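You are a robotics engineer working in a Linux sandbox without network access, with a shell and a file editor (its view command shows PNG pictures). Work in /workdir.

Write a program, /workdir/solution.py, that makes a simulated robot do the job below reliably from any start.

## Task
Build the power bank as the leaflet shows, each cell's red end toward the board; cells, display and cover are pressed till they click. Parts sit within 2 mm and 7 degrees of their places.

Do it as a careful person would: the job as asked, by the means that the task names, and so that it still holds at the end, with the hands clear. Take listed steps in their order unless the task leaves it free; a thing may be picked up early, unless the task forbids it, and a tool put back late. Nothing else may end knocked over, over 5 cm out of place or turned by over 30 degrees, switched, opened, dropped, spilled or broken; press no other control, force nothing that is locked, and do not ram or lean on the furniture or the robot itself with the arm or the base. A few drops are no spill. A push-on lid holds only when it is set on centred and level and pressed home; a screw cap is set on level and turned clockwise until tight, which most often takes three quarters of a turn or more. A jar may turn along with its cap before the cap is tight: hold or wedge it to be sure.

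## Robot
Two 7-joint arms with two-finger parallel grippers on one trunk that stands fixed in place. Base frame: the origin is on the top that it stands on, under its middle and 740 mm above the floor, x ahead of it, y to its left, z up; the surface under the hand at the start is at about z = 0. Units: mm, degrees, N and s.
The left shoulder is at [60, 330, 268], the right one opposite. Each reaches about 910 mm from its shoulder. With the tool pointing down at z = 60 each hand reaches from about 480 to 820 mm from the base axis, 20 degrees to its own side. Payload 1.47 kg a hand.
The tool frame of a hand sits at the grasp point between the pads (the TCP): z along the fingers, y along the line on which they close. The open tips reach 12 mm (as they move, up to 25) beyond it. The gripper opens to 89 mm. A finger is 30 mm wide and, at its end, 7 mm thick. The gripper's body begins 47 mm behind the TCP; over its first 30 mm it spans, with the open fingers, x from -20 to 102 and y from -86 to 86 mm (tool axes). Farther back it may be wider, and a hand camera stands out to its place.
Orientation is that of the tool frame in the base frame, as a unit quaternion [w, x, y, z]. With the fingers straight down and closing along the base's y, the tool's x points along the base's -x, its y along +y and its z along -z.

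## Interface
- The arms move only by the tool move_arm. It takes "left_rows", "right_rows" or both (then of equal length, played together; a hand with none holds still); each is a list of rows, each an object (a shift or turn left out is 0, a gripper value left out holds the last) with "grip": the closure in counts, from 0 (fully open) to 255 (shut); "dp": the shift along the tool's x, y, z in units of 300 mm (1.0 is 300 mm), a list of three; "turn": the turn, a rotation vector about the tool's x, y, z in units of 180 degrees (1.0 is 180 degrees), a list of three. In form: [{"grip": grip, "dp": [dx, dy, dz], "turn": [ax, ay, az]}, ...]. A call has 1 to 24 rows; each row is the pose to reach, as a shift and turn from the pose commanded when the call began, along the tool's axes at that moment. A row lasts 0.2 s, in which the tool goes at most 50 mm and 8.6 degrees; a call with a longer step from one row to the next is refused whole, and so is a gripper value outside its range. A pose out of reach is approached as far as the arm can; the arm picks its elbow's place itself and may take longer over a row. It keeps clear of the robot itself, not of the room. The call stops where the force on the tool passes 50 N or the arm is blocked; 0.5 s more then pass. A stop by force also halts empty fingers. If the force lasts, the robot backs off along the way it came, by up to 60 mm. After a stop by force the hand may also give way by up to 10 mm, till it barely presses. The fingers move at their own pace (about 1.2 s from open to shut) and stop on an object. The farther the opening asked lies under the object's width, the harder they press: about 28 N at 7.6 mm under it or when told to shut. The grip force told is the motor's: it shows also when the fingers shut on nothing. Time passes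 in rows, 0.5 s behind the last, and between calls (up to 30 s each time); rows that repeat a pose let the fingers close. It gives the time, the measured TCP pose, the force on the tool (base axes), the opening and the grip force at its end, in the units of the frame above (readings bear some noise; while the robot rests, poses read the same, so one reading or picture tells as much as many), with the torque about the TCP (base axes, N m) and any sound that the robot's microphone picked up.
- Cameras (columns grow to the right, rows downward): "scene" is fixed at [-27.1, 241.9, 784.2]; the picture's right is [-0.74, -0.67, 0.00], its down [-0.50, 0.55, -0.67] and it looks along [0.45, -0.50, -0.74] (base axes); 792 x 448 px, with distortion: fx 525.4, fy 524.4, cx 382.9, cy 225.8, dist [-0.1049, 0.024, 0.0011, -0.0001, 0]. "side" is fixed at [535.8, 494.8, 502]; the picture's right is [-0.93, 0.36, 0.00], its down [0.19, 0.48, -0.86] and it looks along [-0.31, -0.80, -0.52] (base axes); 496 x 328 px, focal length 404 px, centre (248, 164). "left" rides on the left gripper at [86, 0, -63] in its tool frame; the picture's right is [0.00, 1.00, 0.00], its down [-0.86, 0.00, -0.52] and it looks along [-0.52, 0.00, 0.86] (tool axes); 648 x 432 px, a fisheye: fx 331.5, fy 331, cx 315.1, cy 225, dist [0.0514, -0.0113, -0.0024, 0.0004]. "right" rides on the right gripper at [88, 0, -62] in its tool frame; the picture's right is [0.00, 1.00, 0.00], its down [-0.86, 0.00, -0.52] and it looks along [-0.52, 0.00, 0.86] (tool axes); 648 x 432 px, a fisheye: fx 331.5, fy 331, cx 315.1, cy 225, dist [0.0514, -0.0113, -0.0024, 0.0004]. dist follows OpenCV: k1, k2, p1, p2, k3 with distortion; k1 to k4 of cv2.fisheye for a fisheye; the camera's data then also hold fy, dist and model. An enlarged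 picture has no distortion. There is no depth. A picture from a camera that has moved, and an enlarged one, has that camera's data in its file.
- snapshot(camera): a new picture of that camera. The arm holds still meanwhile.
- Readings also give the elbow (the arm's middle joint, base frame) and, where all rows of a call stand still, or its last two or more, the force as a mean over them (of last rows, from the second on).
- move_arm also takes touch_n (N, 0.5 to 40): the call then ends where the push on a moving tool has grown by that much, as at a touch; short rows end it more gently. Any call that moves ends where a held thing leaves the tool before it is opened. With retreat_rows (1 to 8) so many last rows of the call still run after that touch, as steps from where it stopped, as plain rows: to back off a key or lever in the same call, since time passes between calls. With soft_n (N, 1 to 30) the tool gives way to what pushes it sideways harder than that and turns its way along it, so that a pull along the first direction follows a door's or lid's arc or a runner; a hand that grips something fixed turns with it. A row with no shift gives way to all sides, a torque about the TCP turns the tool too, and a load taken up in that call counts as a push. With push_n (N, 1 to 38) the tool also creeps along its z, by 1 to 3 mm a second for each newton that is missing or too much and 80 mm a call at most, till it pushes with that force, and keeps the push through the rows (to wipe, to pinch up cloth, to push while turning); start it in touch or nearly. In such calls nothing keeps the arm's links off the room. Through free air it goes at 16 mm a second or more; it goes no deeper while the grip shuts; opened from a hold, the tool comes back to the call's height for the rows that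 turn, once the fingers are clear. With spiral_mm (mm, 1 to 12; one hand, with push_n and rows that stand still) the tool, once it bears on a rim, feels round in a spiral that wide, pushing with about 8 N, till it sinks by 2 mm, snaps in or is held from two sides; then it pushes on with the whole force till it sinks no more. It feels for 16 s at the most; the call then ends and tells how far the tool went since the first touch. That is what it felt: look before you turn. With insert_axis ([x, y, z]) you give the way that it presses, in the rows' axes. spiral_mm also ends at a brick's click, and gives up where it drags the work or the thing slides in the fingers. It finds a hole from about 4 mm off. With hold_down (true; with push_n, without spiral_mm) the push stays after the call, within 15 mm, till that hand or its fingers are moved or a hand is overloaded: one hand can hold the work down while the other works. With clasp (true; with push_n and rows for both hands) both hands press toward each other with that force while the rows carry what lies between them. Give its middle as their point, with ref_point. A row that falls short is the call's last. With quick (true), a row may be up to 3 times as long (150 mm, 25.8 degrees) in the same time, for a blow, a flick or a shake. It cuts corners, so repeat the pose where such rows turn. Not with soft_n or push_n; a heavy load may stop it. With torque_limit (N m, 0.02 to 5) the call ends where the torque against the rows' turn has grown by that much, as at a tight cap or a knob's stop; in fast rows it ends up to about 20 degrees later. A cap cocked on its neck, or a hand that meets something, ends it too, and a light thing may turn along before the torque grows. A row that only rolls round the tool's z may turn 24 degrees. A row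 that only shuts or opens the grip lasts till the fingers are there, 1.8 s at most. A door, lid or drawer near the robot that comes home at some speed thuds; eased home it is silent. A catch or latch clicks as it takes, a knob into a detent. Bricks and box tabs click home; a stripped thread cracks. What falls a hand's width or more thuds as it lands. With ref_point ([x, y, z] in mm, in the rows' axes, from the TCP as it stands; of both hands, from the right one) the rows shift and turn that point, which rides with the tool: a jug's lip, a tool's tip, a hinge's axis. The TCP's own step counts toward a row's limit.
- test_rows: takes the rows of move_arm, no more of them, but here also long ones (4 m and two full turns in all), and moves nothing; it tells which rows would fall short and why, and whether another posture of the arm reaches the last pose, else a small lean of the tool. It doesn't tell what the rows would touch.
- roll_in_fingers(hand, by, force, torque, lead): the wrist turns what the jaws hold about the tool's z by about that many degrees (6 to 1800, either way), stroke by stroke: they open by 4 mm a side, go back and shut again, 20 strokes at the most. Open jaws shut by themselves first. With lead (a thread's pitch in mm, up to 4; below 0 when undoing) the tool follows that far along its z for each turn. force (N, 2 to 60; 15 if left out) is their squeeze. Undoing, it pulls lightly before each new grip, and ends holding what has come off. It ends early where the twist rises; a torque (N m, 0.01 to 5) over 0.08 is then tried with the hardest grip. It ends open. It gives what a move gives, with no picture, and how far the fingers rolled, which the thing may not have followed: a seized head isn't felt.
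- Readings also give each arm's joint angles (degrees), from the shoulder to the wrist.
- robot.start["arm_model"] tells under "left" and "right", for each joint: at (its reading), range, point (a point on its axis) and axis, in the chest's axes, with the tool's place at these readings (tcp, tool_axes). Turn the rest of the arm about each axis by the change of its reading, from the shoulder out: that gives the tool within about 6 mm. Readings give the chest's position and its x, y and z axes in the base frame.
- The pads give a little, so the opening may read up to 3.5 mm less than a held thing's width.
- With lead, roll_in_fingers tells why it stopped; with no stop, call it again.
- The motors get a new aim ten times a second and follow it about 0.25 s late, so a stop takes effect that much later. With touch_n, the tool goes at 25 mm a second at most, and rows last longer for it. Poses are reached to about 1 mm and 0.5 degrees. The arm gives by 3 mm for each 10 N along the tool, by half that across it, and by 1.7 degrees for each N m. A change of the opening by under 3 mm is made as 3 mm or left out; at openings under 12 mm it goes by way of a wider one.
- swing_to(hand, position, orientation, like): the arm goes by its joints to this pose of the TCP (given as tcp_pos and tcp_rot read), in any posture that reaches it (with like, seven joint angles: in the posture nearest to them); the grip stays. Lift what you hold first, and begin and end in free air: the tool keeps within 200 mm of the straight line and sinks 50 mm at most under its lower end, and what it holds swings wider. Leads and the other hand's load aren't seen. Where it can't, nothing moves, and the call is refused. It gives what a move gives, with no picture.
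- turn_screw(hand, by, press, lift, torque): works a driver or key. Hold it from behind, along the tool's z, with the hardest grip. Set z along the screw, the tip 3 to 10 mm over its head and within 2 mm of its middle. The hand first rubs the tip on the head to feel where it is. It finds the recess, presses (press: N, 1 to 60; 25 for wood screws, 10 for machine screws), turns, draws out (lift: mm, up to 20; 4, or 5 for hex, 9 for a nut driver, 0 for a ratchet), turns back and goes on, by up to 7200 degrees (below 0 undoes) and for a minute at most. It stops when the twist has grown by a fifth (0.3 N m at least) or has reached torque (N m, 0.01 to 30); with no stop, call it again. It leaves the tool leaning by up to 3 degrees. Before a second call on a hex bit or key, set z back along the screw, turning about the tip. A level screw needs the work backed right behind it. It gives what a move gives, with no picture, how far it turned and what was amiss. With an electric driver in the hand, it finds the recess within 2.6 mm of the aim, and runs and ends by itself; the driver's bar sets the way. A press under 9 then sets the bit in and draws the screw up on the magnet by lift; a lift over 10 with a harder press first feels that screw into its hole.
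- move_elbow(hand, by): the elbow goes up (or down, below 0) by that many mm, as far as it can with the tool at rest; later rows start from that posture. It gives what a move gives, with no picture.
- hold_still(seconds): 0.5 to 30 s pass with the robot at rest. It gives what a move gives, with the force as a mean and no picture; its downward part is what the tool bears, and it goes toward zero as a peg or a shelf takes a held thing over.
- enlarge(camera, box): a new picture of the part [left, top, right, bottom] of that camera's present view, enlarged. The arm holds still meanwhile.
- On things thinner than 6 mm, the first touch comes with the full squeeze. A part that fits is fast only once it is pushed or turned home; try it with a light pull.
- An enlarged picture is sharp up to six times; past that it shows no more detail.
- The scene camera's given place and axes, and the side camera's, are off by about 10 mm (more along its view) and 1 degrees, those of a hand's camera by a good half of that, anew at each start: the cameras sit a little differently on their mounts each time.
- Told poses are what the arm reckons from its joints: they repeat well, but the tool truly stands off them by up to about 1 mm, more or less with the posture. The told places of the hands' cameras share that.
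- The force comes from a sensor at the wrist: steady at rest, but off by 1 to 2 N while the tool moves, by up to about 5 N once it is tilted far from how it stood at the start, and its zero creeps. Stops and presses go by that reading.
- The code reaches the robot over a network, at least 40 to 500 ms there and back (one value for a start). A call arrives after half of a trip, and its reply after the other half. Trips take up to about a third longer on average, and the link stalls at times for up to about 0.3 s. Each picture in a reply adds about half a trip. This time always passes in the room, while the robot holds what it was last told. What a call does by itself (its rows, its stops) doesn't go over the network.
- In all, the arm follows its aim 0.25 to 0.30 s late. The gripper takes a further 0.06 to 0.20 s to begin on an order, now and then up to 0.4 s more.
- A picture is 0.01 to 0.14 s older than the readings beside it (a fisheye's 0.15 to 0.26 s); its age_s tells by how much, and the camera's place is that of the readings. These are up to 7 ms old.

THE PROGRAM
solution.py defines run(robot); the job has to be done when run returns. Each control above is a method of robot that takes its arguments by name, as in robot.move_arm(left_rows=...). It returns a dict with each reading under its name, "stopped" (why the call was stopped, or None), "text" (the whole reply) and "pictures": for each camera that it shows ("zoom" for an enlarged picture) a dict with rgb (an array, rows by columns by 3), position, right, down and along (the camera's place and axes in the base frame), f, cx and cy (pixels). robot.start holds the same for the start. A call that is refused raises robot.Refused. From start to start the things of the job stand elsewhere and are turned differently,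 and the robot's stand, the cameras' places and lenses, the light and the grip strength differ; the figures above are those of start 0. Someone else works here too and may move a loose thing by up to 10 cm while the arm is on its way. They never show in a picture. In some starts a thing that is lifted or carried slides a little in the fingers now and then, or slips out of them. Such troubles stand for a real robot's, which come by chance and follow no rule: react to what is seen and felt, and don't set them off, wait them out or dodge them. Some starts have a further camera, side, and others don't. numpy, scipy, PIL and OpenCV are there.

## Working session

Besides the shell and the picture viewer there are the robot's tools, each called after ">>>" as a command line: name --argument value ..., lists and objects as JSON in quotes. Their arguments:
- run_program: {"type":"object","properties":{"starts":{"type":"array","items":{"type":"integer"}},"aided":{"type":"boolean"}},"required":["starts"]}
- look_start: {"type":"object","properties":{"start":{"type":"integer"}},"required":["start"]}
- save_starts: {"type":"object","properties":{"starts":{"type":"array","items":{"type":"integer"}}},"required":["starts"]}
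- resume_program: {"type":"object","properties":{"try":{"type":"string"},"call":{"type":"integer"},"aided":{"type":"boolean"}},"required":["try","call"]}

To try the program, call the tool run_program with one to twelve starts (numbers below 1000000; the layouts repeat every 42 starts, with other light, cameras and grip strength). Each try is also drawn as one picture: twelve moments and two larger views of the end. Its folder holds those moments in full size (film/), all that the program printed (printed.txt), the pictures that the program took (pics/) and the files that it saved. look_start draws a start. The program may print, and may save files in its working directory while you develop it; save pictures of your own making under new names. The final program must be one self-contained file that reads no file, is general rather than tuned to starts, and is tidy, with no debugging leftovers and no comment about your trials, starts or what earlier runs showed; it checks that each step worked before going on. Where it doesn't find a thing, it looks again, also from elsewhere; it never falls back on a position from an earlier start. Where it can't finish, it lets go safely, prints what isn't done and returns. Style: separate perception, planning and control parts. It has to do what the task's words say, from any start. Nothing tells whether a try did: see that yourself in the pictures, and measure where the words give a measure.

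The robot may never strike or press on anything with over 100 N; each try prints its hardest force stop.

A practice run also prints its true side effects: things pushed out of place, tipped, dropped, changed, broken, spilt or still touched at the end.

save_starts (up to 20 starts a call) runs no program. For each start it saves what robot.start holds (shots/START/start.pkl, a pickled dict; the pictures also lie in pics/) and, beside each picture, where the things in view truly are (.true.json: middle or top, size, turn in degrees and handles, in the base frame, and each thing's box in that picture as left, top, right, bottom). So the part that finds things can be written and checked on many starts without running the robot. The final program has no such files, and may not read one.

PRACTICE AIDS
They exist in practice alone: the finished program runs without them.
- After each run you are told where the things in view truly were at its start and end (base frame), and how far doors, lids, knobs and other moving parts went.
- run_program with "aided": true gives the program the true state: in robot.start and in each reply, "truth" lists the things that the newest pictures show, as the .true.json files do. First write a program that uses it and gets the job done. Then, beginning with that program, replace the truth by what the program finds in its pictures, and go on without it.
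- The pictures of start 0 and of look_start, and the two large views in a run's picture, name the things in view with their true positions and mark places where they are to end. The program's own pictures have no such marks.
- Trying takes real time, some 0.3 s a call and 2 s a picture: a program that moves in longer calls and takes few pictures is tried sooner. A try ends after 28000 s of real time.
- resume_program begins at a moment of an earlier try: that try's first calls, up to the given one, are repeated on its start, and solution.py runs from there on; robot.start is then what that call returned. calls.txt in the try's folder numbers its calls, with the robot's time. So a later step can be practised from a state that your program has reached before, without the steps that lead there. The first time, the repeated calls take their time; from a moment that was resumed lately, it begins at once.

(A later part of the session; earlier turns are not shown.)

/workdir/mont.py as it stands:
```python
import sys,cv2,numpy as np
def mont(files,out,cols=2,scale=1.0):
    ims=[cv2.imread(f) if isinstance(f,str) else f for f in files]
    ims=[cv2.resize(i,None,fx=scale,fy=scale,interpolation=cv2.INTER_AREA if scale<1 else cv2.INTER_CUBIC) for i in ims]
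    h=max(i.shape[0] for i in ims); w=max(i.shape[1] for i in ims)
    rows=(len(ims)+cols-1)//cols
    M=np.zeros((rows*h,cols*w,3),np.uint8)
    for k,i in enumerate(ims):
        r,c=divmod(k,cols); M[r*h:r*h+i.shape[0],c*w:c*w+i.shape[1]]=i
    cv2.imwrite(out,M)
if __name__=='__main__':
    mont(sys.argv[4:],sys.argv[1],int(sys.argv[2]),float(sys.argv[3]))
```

```bash
cd /workdir && grep -v "^  fit\|hold_still\|move_arm [0-9]* {}  " runs/034_start23/log.txt | awk '/EXP found \[\]/{f=1} f' | cut -c1-150 | head -90; cat tmp/fits.py | head -40; ls runs/034_start23/pics | sed -n '110,125p'
```

```text
!! EXP found []
  #193 swing_to 0 {}  [334.6 -49.9  99.9] w 88.8 F [ 0.4 -0.6  0.4]   [ 33  -3  12 143   1  39  -1] [ 31.  -3.  15. 143.   1.  39.  -1.]
> sweep
  snapshot p60 (301.1 -88.2 299.4 | 179.6 0.2 44.9)
< sweep 2.4s leaflet 0.79 (629.4 -86.5 0.0 | 0.0 0.0 -92.7)
  #203 swing_to 0 {}  [334.7 -49.9 100.4] w 88.8 F [ 0.5 -0.6 -0.1]   [ -6  -4  51 143   5  40  -4] [ -5.  -4.  50. 143.   5.  39.  -4.]
> sweep
  snapshot p65 (369.1 -185.9 319.9 | 179.8 -44.7 25.3)
< sweep 2.4s leaflet 0.79 (629.4 -86.5 0.0 | 0.0 0.0 -92.7)
> review
> sweep
  snapshot p73 (489.0 -51.1 109.7 | -179.7 0.0 32.9)
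< sweep 4.6s leaflet 0.79 (629.4 -86.5 0.0 | 0.0 0.0 -92.7)
< review 5.4s 
> fetch board
!! board: there is no way to take the board
> review
> sweep
  snapshot p87 (500.7 -50.5 110.2 | 179.8 -0.2 -1.6)
< sweep 4.0s leaflet 0.79 (629.4 -86.5 0.0 | 0.0 0.0 -92.7)
< review 4.4s 
> sweep
  snapshot p102 (299.6 -89.5 299.1 | 179.9 -0.2 44.7)
< sweep 2.3s leaflet 0.79 (629.4 -86.5 0.0 | 0.0 0.0 -92.7)
> review
< review 1.0s 
> fetch board
> plan board(393.0 -139.3 14.3 | 6.7 8.1 82.7)
< plan 0.2s cost 0 open 47.0 swing False (396.1 -139.9 41.3 | -173.3 8.1 82.7)
  #260 move_arm 1 {} grip 120 [ 401.5 -134.   109.5] w 46.8 F [ 0.5 -0.5  0.1]    
> plan board(390.0 -140.9 10.6 | 19.7 11.4 82.3)
< plan 0.1s cost 7 open 41.4 swing False (399.1 -141.1 36.2 | -160.3 11.4 82.3)
  #266 move_arm 1 {} grip 136 [ 403.2 -132.9   95.4] w 41.5 F [ 0.2 -0.7  0. ]    
  #268 move_arm 9 {'touch_n': 4.0}  [ 400.1 -141.    36.6] w 41.5 F [ 0.4 -0.3  1.3]   [  1  23  28 124  -9  59 -46] 
  #269 move_arm 1 {} grip 178 [ 399.6 -141.4   36.3] w 36.0 F [ 0.9 -0.4  0.7]    
< fetch 0.8s 
> place board
  #282 move_arm 3 {'touch_n': 4.0}  [362.2 -61.8  39.7] w 36.0 F [ 0.7 -0.1  0.2]    
  #283 move_arm 1 {} grip 139 [362.2 -61.8  39.7] w 40.0 F [ 0.8 -0.3  0.3]    
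rests_on board [ 0.7 -2.6  2.  -4.   1.4 -0.9] False
!! board: the board lies askew
> review
  #288 move_arm 1 {} grip 0 [364.5 -65.5  84.2] w 88.8 F [ 0.7  0.  -0.1]    
< review 0.6s 
rests_on board [ 0.3 -2.7  1.4 -4.1  3.2 -0.5] False
> fetch board
> plan board(361.3 -64.6 11.9 | -4.2 3.2 -91.4)
< plan 0.1s cost 6 open 47.0 swing False (363.5 -61.6 41.1 | 175.8 -6.8 -90.7)
  #293 move_arm 1 {} grip 120 [361.  -76.1 110.1] w 46.8 F [ 0.4 -0.1 -0.2]    
> plan board(361.3 -64.7 12.8 | -3.2 3.1 -91.8)
< plan 0.1s cost 0 open 47.0 swing False (362.9 -62.2 39.7 | 176.8 3.1 -91.8)
  #299 move_arm 9 {'touch_n': 4.0}  [363.1 -62.   39.9] w 46.8 F [ 0.4 -0.5  0.1]   [ 20   9  19 142   3  29 128] 
  #300 move_arm 1 {} grip 178 [363.  -62.2  39.8] w 36.0 F [ 0.4 -0.5  0.1]    
< fetch 0.6s 
> place board
  #311 move_arm 3 {'touch_n': 4.0}  [364.  -62.5  39.1] w 36.0 F [ 0.3 -0.6  0.6]    
  #312 move_arm 1 {} grip 139 [364.  -62.4  39.1] w 40.0 F [ 0.3 -0.2  0.3]    
rests_on board [ 1.1  0.1  1.2 -0.  -0.  -0.2] True
< place 0.8s 
rests_on board [ 1.1  0.1  1.2 -0.  -0.  -0.2] True
> press_home board(363.9 -65.1 11.5 | -0.0 -0.0 -91.0)
< press_home 0.0s 
> plan display(319.1 4.6 0.0 | -0.0 -0.0 79.7)
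< plan 0.6s cost 31 open 35.0 swing False (321.2 15.8 29.7 | -180.0 -50.0 -100.3)
  #317 move_arm 1 {} grip 155 [362.7 -64.9  83.9] w 35.2 F [ 0.5 -0.3 -0.2]    
> plan display(319.4 3.3 0.0 | -0.0 0.0 79.4)
< plan 0.2s cost 31 open 35.0 swing False (321.5 14.5 29.7 | -180.0 -50.0 -100.6)
  #328 move_arm 9 {'touch_n': 4.0}  [320.9  14.3  29. ] w 35.2 F [ 1.2 -1.1 -0.3]   [  17   82   77   80  -65  127 -161] 
  #329 move_arm 1 {} grip 212 [321.2  14.4  29.3] w 24.0 F [ 1.2 -1.   0.4]    
  #340 move_arm 18 {'touch_n': 4.0}  [326.8  -9.7  29.3] w 24.0 F [ 0.1 -0.1  0.6]  stopped in row 18 (right hand): the force on the tool change [ 16 
  #341 move_arm 1 {} grip 173 [326.8  -9.7  29.3] w 28.8 F [ 0.2  0.2 -0.2]    
!! display: the display lay on a wrong face and was tipped over
> review
  #343 move_arm 1 {} grip 0 [332.1 -25.2  70.7] w 88.8 F [ 0.1  0.5 -0.7]    
> sweep
  snapshot p131 (319.3 1.8 110.0 | -179.7 -0.0 -87.2)
< sweep 0.8s leaflet 0.79 (629.4 -86.5 0.0 | 0.0 0.0 -92.7)
< review 1.3s 
> plan display(319.8 9.0 0.0 | -0.0 -0.0 -70.8)
< plan 0.4s cost 30 open 35.0 swing True (316.6 17.8 31.5 | 180.0 -50.0 -70.8)
  #352 swing_to 0 {}  [334.2 -50.1 151.1] w 88.8 F [0.3 0.1 0. ]   [ 56  -9 -10 140  -2  49   2] [ 66.  -3. -20. 143.  -1.  39.   1.]
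  #353 swing_to 0 {}  [334.8 -50.3  99.5] w 88.8 F [ 0.5  0.  -0.1]   [ 32  -2  13 143   1  40  -1] [ 31.  -3.  15. 143.   1.  39.  -1.]
  #354 move_arm 1 {} grip 155 [334.8 -50.3  99.7] w 34.8 F [0.4 0.1 0.1]    
> plan display(320.4 8.5 -0.5 | -0.0 -0.0 -70.9)
< plan 0.2s cost 30 open 35.0 swing False (317.3 17.4 31.0 | 180.0 -50.0 -70.9)
  #360 move_arm 9 {'touch_n': 4.0}  [317.5  17.1  31.7] w 34.8 F [ 0.3 -0.4  0.4]   [ 64  41   6 100 -33  85 158] 
  #361 move_arm 1 {} grip 212 [317.4  17.4  31.9] w 24.0 F [ 0.1 -0.3  0.8]    
  #367 move_arm 18 {'touch_n': 4.0}  [327.2 -10.1  28.8] w 24.0 F [0.2 0.4 0.3]  stopped in row 17 (right hand): the force on the tool change [ 47  11
  #368 move_arm 1 {} grip 173 [327.3 -10.   28.7] w 29.2 F [ 0.5  0.4 -0.1]    
!! display: the display lay on a wrong face and was tipped over
import sys; sys.path.insert(0,'.'); sys.path.insert(0,'tmp')
from full import *
import pickle,glob,os
from mont import mont
np.set_printoptions(precision=2,suppress=True,linewidth=200)
SHP={s.name:s for s in (CASE,BOARD,DISPLAY,CELL,COVER)}
def rundir(r): return glob.glob('runs/%s*'%r)[0] if not os.path.isdir(r) else r
def pics(r): return [f for f in sorted(glob.glob(rundir(r)+'/pics/*.png'),key=lambda f:int(os.path.basename(f).split('_')[0])) if not os.path.basename(f).startswith('000')]
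def load(r):
    F=pickle.load(open(rundir(r)+'/fits.pkl','rb')); P=pics(r)
    for f in F: f['file']=P[f['call']] if f['call']<len(P) else None; f['run']=r
    return F
def shape_of(f): return (*Board.fallen,*Display.fallen)[f['variant']] if f.get('variant',4)<4 else Case([(SHP[n],p) for n,p in f.get('content',())]) if f['shape']=='case' else SHP[f['shape']]
def view(f):
    cam=Camera(); cam.error=f['error']; v=View(dict(f['meta'],rgb=cv2.imread(f['file'])[...,::-1]),cam); v.blockers=list(f['blockers']); return v
def draw(v,sh,pl,size=480,gamma=0.7,crop=1.2):
    im=(255*(v.rgb[...,::-1]/255.)**gamma).astype(np.uint8).copy()
    u=np.clip(v.project(apply(pl,sh.outline())),0,v.size); c=(u.min(0)+u.max(0))/2; h=max((u.max(0)-u.min(0)).max()/2*crop,20)
    if not crop: c=v.size/2; h=v.size.max()/2
    k=size/(2*h); M=np.array([[k,0,size/2-k*c[0]],[0,k,size/2-k*c[1]]]); im=cv2.warpAffine(im,M,(size,size),flags=cv2.INTER_CUBIC)
    e,px,n=visible_edges(v,sh,pl); m=match_edges(v,sh,pl,1.6*sh.tolerance); tol=sh.tolerance*max(3.6,v.pixels_per_mm(pl[:3,3])); ok={tuple(p) for p in m.points[np.abs(m.gaps(pl))<tol]} if len(m.points) else set()
    for p,q in zip(px,e.points): cv2.circle(im,tuple(np.round((p*k+M[:,2])*16).astype(int).tolist()),14,(0,255,0) if tuple(q) in ok else (0,255,255),-1,cv2.LINE_AA,4)
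    return im
def label(im,t): cv2.putText(im,t,(4,16),0,0.5,(255,255,255),3); cv2.putText(im,t,(4,16),0,0.5,(0,0,0),1); return im
if __name__=='__main__':
    ims=[]; crop=1.2
    for a in sys.argv[1:]:
        if a=='full': crop=0; continue
        if '_' in a: F=load(a); continue
        fs=[f for f in F if f['call']==int(a)]
        if not fs: ims.append(label(cv2.resize(cv2.imread(pics(F[0]['run'])[int(a)]),(480,320)),'p'+a)); continue
        f=max(fs,key=lambda f:f['q']); ims.append(label(draw(view(f),shape_of(f),f['pose'],crop=crop),'%s p%s %s q%.2f n%d'%(f['run'],a,f['shape'],f['q'],f['n'])))
    mont(ims,'tmp/a.png',3,1)
218_zoom.png
219_zoom.json
219_zoom.png
220_zoom.json
220_zoom.png
221_zoom.json
221_zoom.png
223_zoom.json
223_zoom.png
224_zoom.json
224_zoom.png
225_zoom.json
225_zoom.png
226_zoom.json
226_zoom.png
227_zoom.json
```

```bash
cd /workdir && python3 tmp/fits.py 034_start23 41 43 55 64 69 70 && echo done
```

```text
done
```

View /workdir/tmp/a.png

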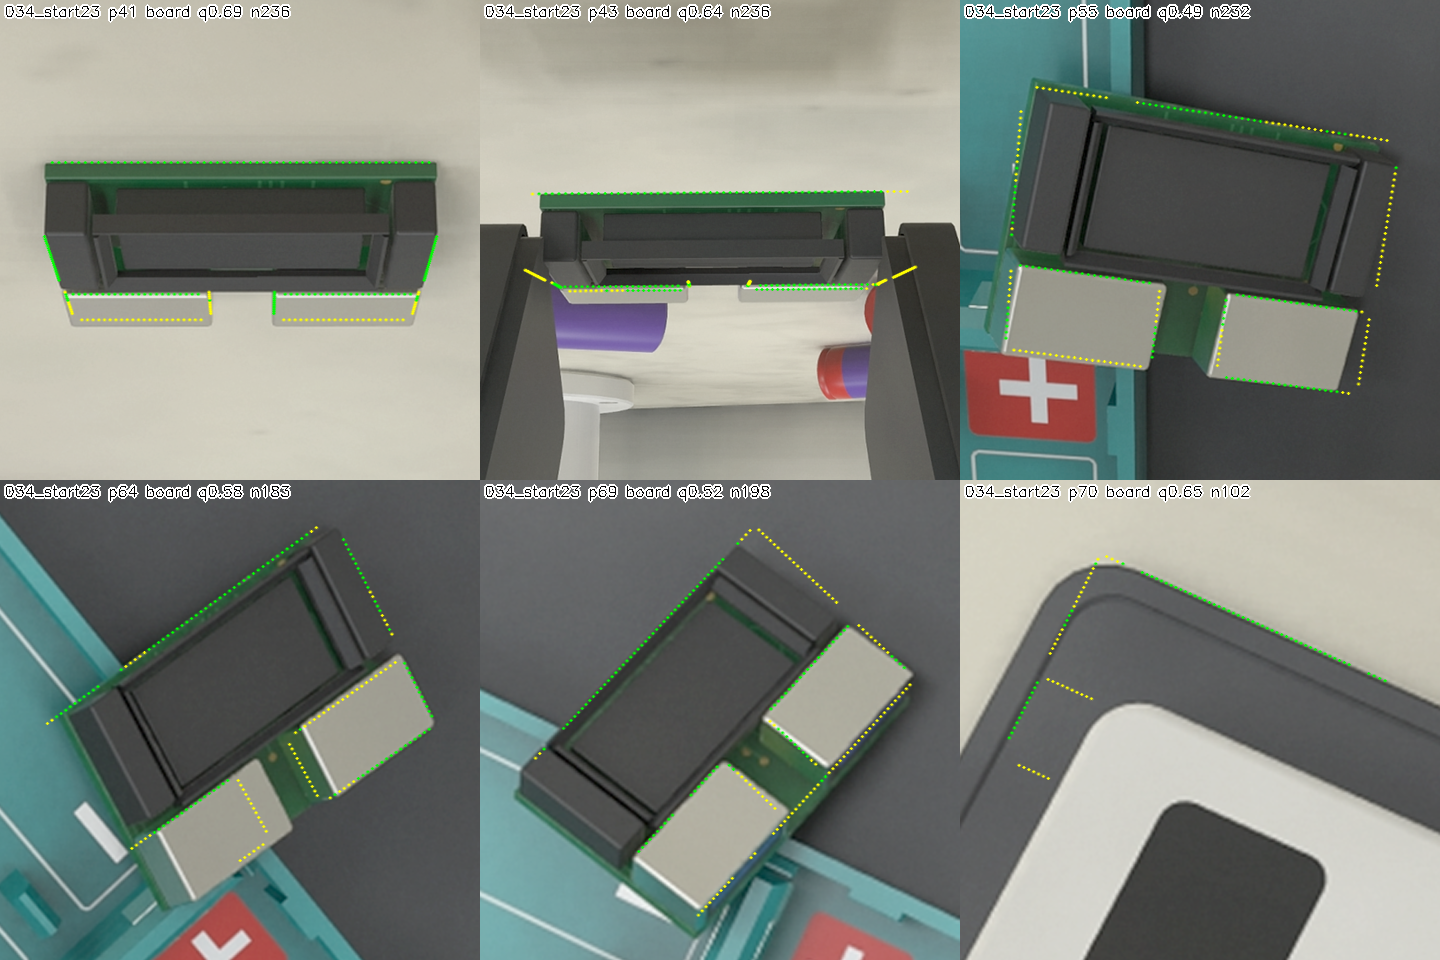

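```bash
cd /workdir && cat src/d_fit.py src/e_find.py
```

```text
# ======================================================================== perception

class Camera:
    """What is known about one camera: how far it truly sits off its told place."""

    def __init__(self):
        self.error, self.calibrated = np.zeros(6), False


class View:
    """One picture with its lens and the place it was taken from."""

    def __init__(self, picture, camera):
        self.rgb = np.asarray(picture['rgb'])
        self.camera = camera
        axes = np.stack([picture[name] for name in ('right', 'down', 'along')], axis=1)
        self.told = pose(picture['position'], Rotation.from_matrix(axes).as_matrix())
        self.focal = np.array([picture['f'], picture.get('fy', picture['f'])], float)
        self.centre = np.array([picture['cx'], picture['cy']], float)
        self.model, self.dist = picture.get('model'), picture.get('dist')
        self.size = np.array(self.rgb.shape[1::-1])
        self.blockers = []
        self._smooth = {}

    @property
    def pose(self):
        return nudged(self.told, self.camera.error)

    def project(self, points, camera_pose=None):
        """Pixels of points; those behind the camera land far outside the picture."""
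        local = apply(inverse(self.pose if camera_pose is None else camera_pose), points)
        radius = np.maximum(np.hypot(local[..., 0], local[..., 1]), 1e-9)
        theta = np.arctan2(radius, local[..., 2])
        if self.model == 'fisheye':
            bent = theta * (1 + sum(k * theta ** (2 * i + 2) for i, k in enumerate(self.dist)))
            bent = np.where(theta < 1.4, bent, 9.0)
        else:
            bent = np.tan(np.minimum(theta, 1.4))
            if self.model == 'radial':
                bent = np.where(bent < 1.2, bent * (1 + self.dist[0] * bent ** 2 + self.dist[1] * bent ** 4), 9.0)
        return local[..., :2] * (bent / radius)[..., None] * self.focal + self.centre

    def inside(self, pixels, margin=0):
        return np.all((pixels >= margin) & (pixels <= self.size - 1 - margin), axis=-1)

    def pixels_per_mm(self, point):
        return self.focal[0] / np.linalg.norm(np.asarray(point) - self.told[:3, 3])

    def smooth(self, sigma):
        sigma = round(float(sigma), 1)
        if sigma not in self._smooth:
            self._smooth[sigma] = cv2.GaussianBlur(self.rgb.astype(np.float32), (0, 0), sigma)
        return self._smooth[sigma]

    def sample(self, pixels, sigma=0.6):
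        """Red, green, blue and tealness at pixels."""
        flat = np.clip(pixels, -9, 3000).astype(np.float32).reshape(len(pixels), -1, 2)
        r, g, b = cv2.split(cv2.remap(self.smooth(sigma), flat[..., 0], flat[..., 1], cv2.INTER_LINEAR,
                                      borderMode=cv2.BORDER_REPLICATE))
        return np.stack([r, g, b, 100 * (g - r) / (g + r + 20)], axis=-1).reshape(*pixels.shape[:-1], 4)

    def hidden(self, points, boxes=()):
        """Which points lie behind the fingers or behind one of the (frame, low, high) boxes."""
        result = np.zeros(points.shape[:-1], bool)
        eye = self.pose[:3, 3]
        for frame, low, high in [*self.blockers, *boxes]:
            to_box = inverse(frame)
            start, way = apply(to_box, eye), (points - eye) @ to_box[:3, :3].T
            way = np.where(np.abs(way) < 1e-9, 1e-9, way)
            a, b = (np.asarray(low) - start) / way, (np.asarray(high) - start) / way
            enter, leave = np.minimum(a, b).max(axis=-1), np.maximum(a, b).min(axis=-1)
            result |= (enter < leave) & (enter < 1) & (leave > 0)
        return result


def visible_edges(view, shape, place):
    """The edges of a shape that a view can show, their pixels and the outward normals there."""
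    edges = shape.edges(apply(inverse(place), view.pose[:3, 3]))
    points = apply(place, edges.points)
    keep = view.inside(view.project(points), 5) & ~view.hidden(points, [(place, *b) for b in shape.walls])
    edges = edges[keep]
    pixels, ahead, outside = (view.project(apply(place, edges.points + step))
                              for step in (0, 0.2 * edges.along, 0.2 * edges.out))
    normals = unit(ahead - pixels)[:, ::-1] * (1, -1)
    normals *= np.sign(np.sum(normals * (outside - pixels), axis=1))[:, None]
    return edges, pixels, normals


@dataclass
class Matches:
    """Model points paired with the picture's edges; 'asked' counts the unpaired ones too."""
    view: View
    points: np.ndarray
    pixels: np.ndarray
    normals: np.ndarray
    weights: np.ndarray
    asked: int

    def gaps(self, place, camera_pose=None):
        seen = self.view.project(apply(place, self.points), camera_pose)
        return np.sum((seen - self.pixels) * self.normals, axis=1)


def contrast(steps, colours):
    """How well steps of colour, from the outer side of edges to the inner side, suit their mixes."""
    return np.where(colours.any(axis=-1), np.sum(steps * colours, axis=-1),
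                    0.5 * np.linalg.norm(steps[..., :3], axis=-1))


def match_edges(view, shape, place, reach):
    """Seek each visible edge across its length, up to 'reach' mm from where it is expected."""
    edges, pixels, normals = visible_edges(view, shape, place)
    if not len(edges):
        return Matches(view, edges.points, pixels, normals, np.zeros(0), 0)
    span = max(2.5, reach * view.pixels_per_mm(place[:3, 3]))
    offsets = np.arange(-np.ceil(span) - 3, np.ceil(span) + 3.1, 0.5)
    tangents = normals[:, ::-1] * (1, -1)
    grid = (pixels[:, None, None] + offsets[None, :, None, None] * normals[:, None, None]
            + np.array([-1.5, 0, 1.5])[None, None, :, None] * tangents[:, None, None])
    slopes = ndimage.gaussian_filter1d(view.sample(grid).mean(axis=2), 1.6, axis=1, order=1, mode='nearest')
    drop = contrast(-5 * slopes, edges.colour[:, None])
    peak = (drop >= np.roll(drop, 1, 1)) & (drop > np.roll(drop, -1, 1)) & (np.abs(offsets) <= span)
    merit = np.where(peak, np.maximum(drop, 0) * np.exp(-(offsets / span) ** 2), 0)
    rows, best = np.arange(len(edges)), np.clip(merit.argmax(axis=1), 1, len(offsets) - 2)
    before, top, after = (drop[rows, best + k] for k in (-1, 0, 1))
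    where = offsets[best] + 0.25 * (before - after) / np.minimum(before - 2 * top + after, -1e-6)
    found = (merit[rows, best] > 0) & (top > 5)
    return Matches(view, edges.points[found], (pixels + where[:, None] * normals)[found],
                   normals[found], np.sqrt(np.minimum(top[found] / 25, 1)), len(edges))


@dataclass
class Fit:
    """A fitted pose; 'quality' is the share of the visible edges that lie where they should."""
    pose: np.ndarray
    quality: float
    count: int

    def good(self, quality=0.6, count=40):
        return self.quality >= quality and self.count >= count


def search(view, shape, start, span, turn, step, axis):
    """The pose near 'start' with the best edges: turned about one of its axes, shifted along the others."""
    edges, _, normals = visible_edges(view, shape, start)
    if len(edges) < 12:
        return start
    every = slice(None, None, 1 + len(edges) // 160)
    edges, normals = edges[every], normals[every]
    across = np.delete(np.eye(3), axis, axis=0)
    turn_step = np.degrees(step / np.abs(edges.points @ across.T).max())
    offsets, angles = (np.arange(-int(np.ceil(limit / size)), int(np.ceil(limit / size)) + 1) * size
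                       for limit, size in ((span, step), (turn, turn_step)))
    shifts = np.array(list(itertools.product(offsets, offsets))) @ across
    width = max(1.0, 0.7 * step * view.pixels_per_mm(start[:3, 3]))
    best = (-np.inf, start)
    for angle in angles:
        rotation = rot('xyz'[axis], angle)
        pixels = view.project(apply(start, shifts[:, None] + edges.points @ rotation.T))
        inner, outer = (view.sample(pixels + side * width * normals, 0.6 * width) for side in (-1, 1))
        score = np.maximum(np.tanh(contrast(inner - outer, edges.colour) / 20), -0.3).mean(axis=1)
        score -= 0.03 * (np.sum(shifts ** 2, axis=1) / max(span, step) ** 2 + (angle / max(turn, turn_step)) ** 2)
        if score.max() > best[0]:
            best = (score.max(), start @ pose(shifts[score.argmax()], rotation))
    return best[1]


def edge_system(matches, place, reach, move):
    """Weighted gaps (mm) of matched edges and their slopes; move(step) gives part and camera pose."""
    scale = matches.view.pixels_per_mm(place[:3, 3])
    gaps = matches.gaps(*move(np.zeros(6))) / scale
    slopes = np.stack([(matches.gaps(*move(1e-3 * e)) / scale - gaps) / 1e-3 for e in np.eye(6)], axis=1)
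    weights = matches.weights / np.sqrt(1 + (gaps / max(0.3 * reach, 0.5 / scale)) ** 2)
    weights = weights * np.sqrt(30 / max(len(gaps), 30)) / max(0.06, 0.3 / scale)
    return gaps * weights, slopes * weights[:, None]


def refine(view, shape, start, spread, reaches=(1.6, 1.0, 0.6, 0.4)):
    """Fit a pose to the edges; 'spread' tells how far it may lie from 'start' along and about each axis."""
    place, stiffness = start, 1 / np.asarray(spread, float)
    for reach in reaches:
        matches = match_edges(view, shape, place, reach)
        if len(matches.points) < 10:
            return Fit(place, 0.0, matches.asked)
        for _ in range(3):
            gaps, slopes = edge_system(matches, place, reach, lambda step: (nudged(place, step), None))
            step = np.linalg.lstsq(np.vstack([slopes, np.diag(stiffness)]),
                                   -np.r_[gaps, stiffness * difference(start, place)], rcond=None)[0]
            place = nudged(place, step)
    matches = match_edges(view, shape, place, 1.6 * shape.tolerance)
    tolerance = shape.tolerance * max(3.6, view.pixels_per_mm(place[:3, 3]))
    return Fit(place, np.sum(np.abs(matches.gaps(place)) < tolerance) / max(matches.asked, 1), matches.asked)


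def locate(view, shape, guess, span, turn, spread, axis=2):
    """Search within 'span' mm and 'turn' degrees of a guess, then fit."""
    if view is None:
        return Fit(guess, 0.0, 0)
    start = guess
    if span > 5:
        start = search(view, shape, start, span, turn, 2.0, axis)
        span, turn = 2.0, min(turn, np.degrees(2.0 / max(shape.high[:2])))
    if span:
        start = search(view, shape, start, span, turn, 0.7, axis)
    return refine(view, shape, start, spread)


def plainest(view, shape, groups):
    """Try groups of searches, the plainest first, until one gives a good fit. A later fit must be clearly better."""
    best = Fit(groups[0][0][0], -1.0, 0)
    for group in groups:
        for trial in group:
            fit = locate(view, shape, *trial)
            if fit.quality > best.quality + 0.05 and fit.count > best.count / 2:
                best = fit
            if best.good(0.95):
                break
        if best.good(0.75):
            break
    return best


def fit_lying(view, shape, guess, span, turn):
    """Fit a thing that lies flat and near the guess, or else tilted, farther off or turned round."""
    flat = guess if tilt_of(guess) < 3 else flat_pose(*guess[:3, 3], yaw_of(guess))
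    starts = [(flat, guess, span, turn), (flat, guess, 12, 15)]
    if shape.twin is not None:
        starts.append((flat @ shape.twin, flat @ shape.twin, 8, 12))
    fit = plainest(view, shape, [[(settled, *reach, shape.settled), (free, *reach, shape.spread)]
                                 for settled, free, *reach in starts])
    sunk = -apply(fit.pose, shape.outline())[:, 2].min()
    if fit.good() and sunk > 1 and not isinstance(shape, Case):
        ray = fit.pose[:3, 3] - view.pose[:3, 3]
        fit.pose = shifted(fit.pose, ray * sunk / ray[2])
    return fit


def fit_roughly(view, shape, guess, span, turn):
    """Fit a thing through a camera whose place is not yet well known, least of all along its view."""
    nearer = unit(view.pose[:3, 3] - guess[:3, 3]) if view else np.zeros(3)
    return plainest(view, shape, [[(shifted(guess, depth * nearer), span, turn, (9, 9, 9, 3, 3, 9))]
                                  for depth in (0, 12, -12, 24, -24)])


def fit_held(view, shape, guess, axis):
    """Fit a part that has one of its axes across the fingers: it may have slid along them and turned about that."""
    spread = np.array((3, 1, 2, 1.5, 5, 1.5) if axis else (1, 3, 2, 5, 1.5, 1.5))
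    spread[3] = min(spread[3], shape.spread[3])
    middle = pose(shape.middle)
    turned = [guess @ middle @ pose(rotation=rot('xy'[axis], angle)) @ inverse(middle) for angle in (12, -12, 25, -25)]
    return plainest(view, shape, [[(guess, 0, 0, spread), (guess, 2, 3, spread, axis), (guess, 2, 1.5, spread)],
                                  [(start, 5, 7, spread, axis) for start in (guess, *turned)],
                                  [(guess, 10, 20, spread, axis)]])


def calibrate(camera, sightings):
    """Set a hand camera's error so that all (view, fitted pose) of one resting thing agree."""
    seen = [(view.told, inverse(view.pose) @ place) for view, place in sightings]

    def residuals(x):
        common = nudged(sightings[0][1], x[6:])
        gaps = [difference(common, nudged(told, x[:6]) @ relative) / (0.3, 0.3, 0.3, 0.15, 0.15, 0.08)
                for told, relative in seen]
        return np.r_[np.concatenate(gaps), x[:3] / 6, x[3:6] / 0.8]

    solution = least_squares(residuals, np.r_[camera.error, np.zeros(6)], loss='soft_l1', f_scale=1.5)
    camera.error = solution.x[:6]
    return nudged(sightings[0][1], solution.x[6:]), float(np.sqrt(np.mean(solution.fun[:-6] ** 2)))


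def bench_colour(view):
    """The colour of the bench and the other pale things in a picture."""
    pixels = view.smooth(1.0)[::4, ::4].reshape(-1, 3)
    paleness = pixels.min(axis=1)
    low, high = np.percentile(paleness, (70, 92))
    return np.maximum(np.median(pixels[(paleness >= low) & (paleness <= high)], axis=0), 1)


def tints(view, bench):
    """Maps, from 0 to 1, of how surely each pixel shows each tint."""
    def ramp(value, low, high):
        return np.clip((value - low) / (high - low), 0, 1)

    def over(a, b):
        return (a - b) / (a + b + 0.1)

    r, g, b = np.moveaxis(view.smooth(0.5) / bench, -1, 0)
    maps = {'red': ramp(over(r, np.maximum(g, b)), 0.06, 0.2),
            'purple': ramp(over(b, g), 0.08, 0.22) * ramp(over(r, g), -0.04, 0.04) * ramp(over(b, r), -0.05, 0.08),
            'teal': ramp(over(g, r), 0.06, 0.18) * ramp(over(b, g), 0.16, 0.1),
            'green': ramp(over(g, np.maximum(r, b)), 0.05, 0.11),
            'dark': ramp(np.maximum(np.maximum(r, g), b), 0.6, 0.38),
            'light': ramp(np.minimum(np.minimum(r, g), b), 0.45, 0.7)}
    maps['vivid'] = np.minimum(maps['red'] + maps['purple'] + maps['teal'], 1)
    # A small white thing is a little bluer than the bench, and lighter than what lies close round it.
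    r, _, b = np.moveaxis(view.smooth(1.2) / bench, -1, 0)
    around = ndimage.grey_opening(b, int(20 * view.focal[0] / view.pose[2, 3]))
    maps['white'] = maps['light'] * ramp(over(b, r), 0.008, 0.02) * ramp(over(b, around), 0.02, 0.045)
    return maps


class TintMap:
    """A view's tints laid out on a grid over the bench, as they would be at one height or another."""
    STEP = 2.0
    GRID = np.stack(np.mgrid[BENCH[0][0] - 100:BENCH[1][0] + 100:STEP, BENCH[0][1] - 100:BENCH[1][1] + 100:STEP], -1)

    def __init__(self, view, bench):
        self.view, self.maps, self.layers = view, tints(view, bench), {}

    def layer(self, tint, height):
        """A tint over the grid; where the view doesn't reach, it is neither there nor missing."""
        height = 4 * round(height / 4)
        if height not in self.layers:
            points = np.dstack([self.GRID, np.full(self.GRID.shape[:2], height)])
            pixels = self.view.project(points)
            seen = self.view.inside(pixels)
            seen[seen] = ~self.view.hidden(points[seen])
            columns, rows = np.moveaxis(np.where(seen[..., None], pixels + 0.5, 0).astype(int), -1, 0)
            self.layers[height] = seen, {name: values[rows, columns] for name, values in self.maps.items()}
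        seen, layers = self.layers[height]
        return np.where(seen, 1 - layers[tint[1:]] if tint[0] == '!' else layers[tint], 0.4)

    def propose(self, shape, allowed, count):
        """Rough poses at which the shape's patches show, the likeliest first, with their scores.

        allowed(points) tells which places are worth a thought."""
        anchor = shape.patches[0][1].mean(axis=0)
        patches = [(self.layer(tint, shape.level + points[:, 2].mean()), points - anchor)
                   for tint, points in shape.patches]
        seeds = np.argwhere(patches[0][0] > 0.6)
        seeds = seeds[allowed(np.c_[self.GRID[tuple(seeds.T)], np.full(len(seeds), shape.level + anchor[2])])]
        reach = max(np.linalg.norm(points, axis=1).max() for _, points in patches)
        found = []
        for yaw in np.arange(*shape.yaws, min(10, np.degrees(1.7 * self.STEP / reach))):
            turn, cells, scores = rot('z', yaw), seeds, np.ones(len(seeds))
            for layer, points in patches:
                steps = np.round((points @ turn.T)[:, :2] / self.STEP).astype(int)
                shown = layer.take((cells @ (layer.shape[1], 1))[:, None] + steps @ (layer.shape[1], 1), mode='clip')
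                scores = scores * (0.15 + 0.85 * shown.mean(axis=1))
                cells, scores = cells[scores > 0.2], scores[scores > 0.2]
            found.append(np.c_[self.GRID[tuple(cells.T)] - (turn @ anchor)[:2], np.full(len(cells), yaw), scores])
        found, result = np.concatenate(found), []
        while len(found) and len(result) < count:
            x, y, yaw, score = found[found[:, 3].argmax()]
            result.append((flat_pose(x, y, shape.level, yaw), score))
            found = found[(np.linalg.norm(found[:, :2] - (x, y), axis=1) > max(12, 0.25 * reach))
                          | (np.abs(wrap(found[:, 2] - yaw)) > 45)]
        return result


class Ground:
    """Where the wide pictures have shown the bare bench, and where the dark mat."""

    def __init__(self):
        self.plain = np.zeros((2, *TintMap.GRID.shape[:2]), bool)

    def add(self, tint_map):
        self.plain |= [tint_map.layer('light', 0) > 0.7, tint_map.layer('dark', 0) > 0.45]

    def evenness(self, points):
        """The share of these points that lie on one of the two."""
        cells = np.round((points[:, :2] - TintMap.GRID[0, 0]) / TintMap.STEP).astype(int)
        return self.plain[:, cells[:, 0], cells[:, 1]].mean(axis=1).max() if len(points) else 1.0


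def colours_agree(view, shape, place):
    def sample(points):
        points = apply(place, points)
        pixels = view.project(points)
        return view.sample(pixels, 1.0)[view.inside(pixels) & ~view.hidden(points)]

    return shape.has_colours(sample, apply(inverse(place), view.pose[:3, 3]))
```

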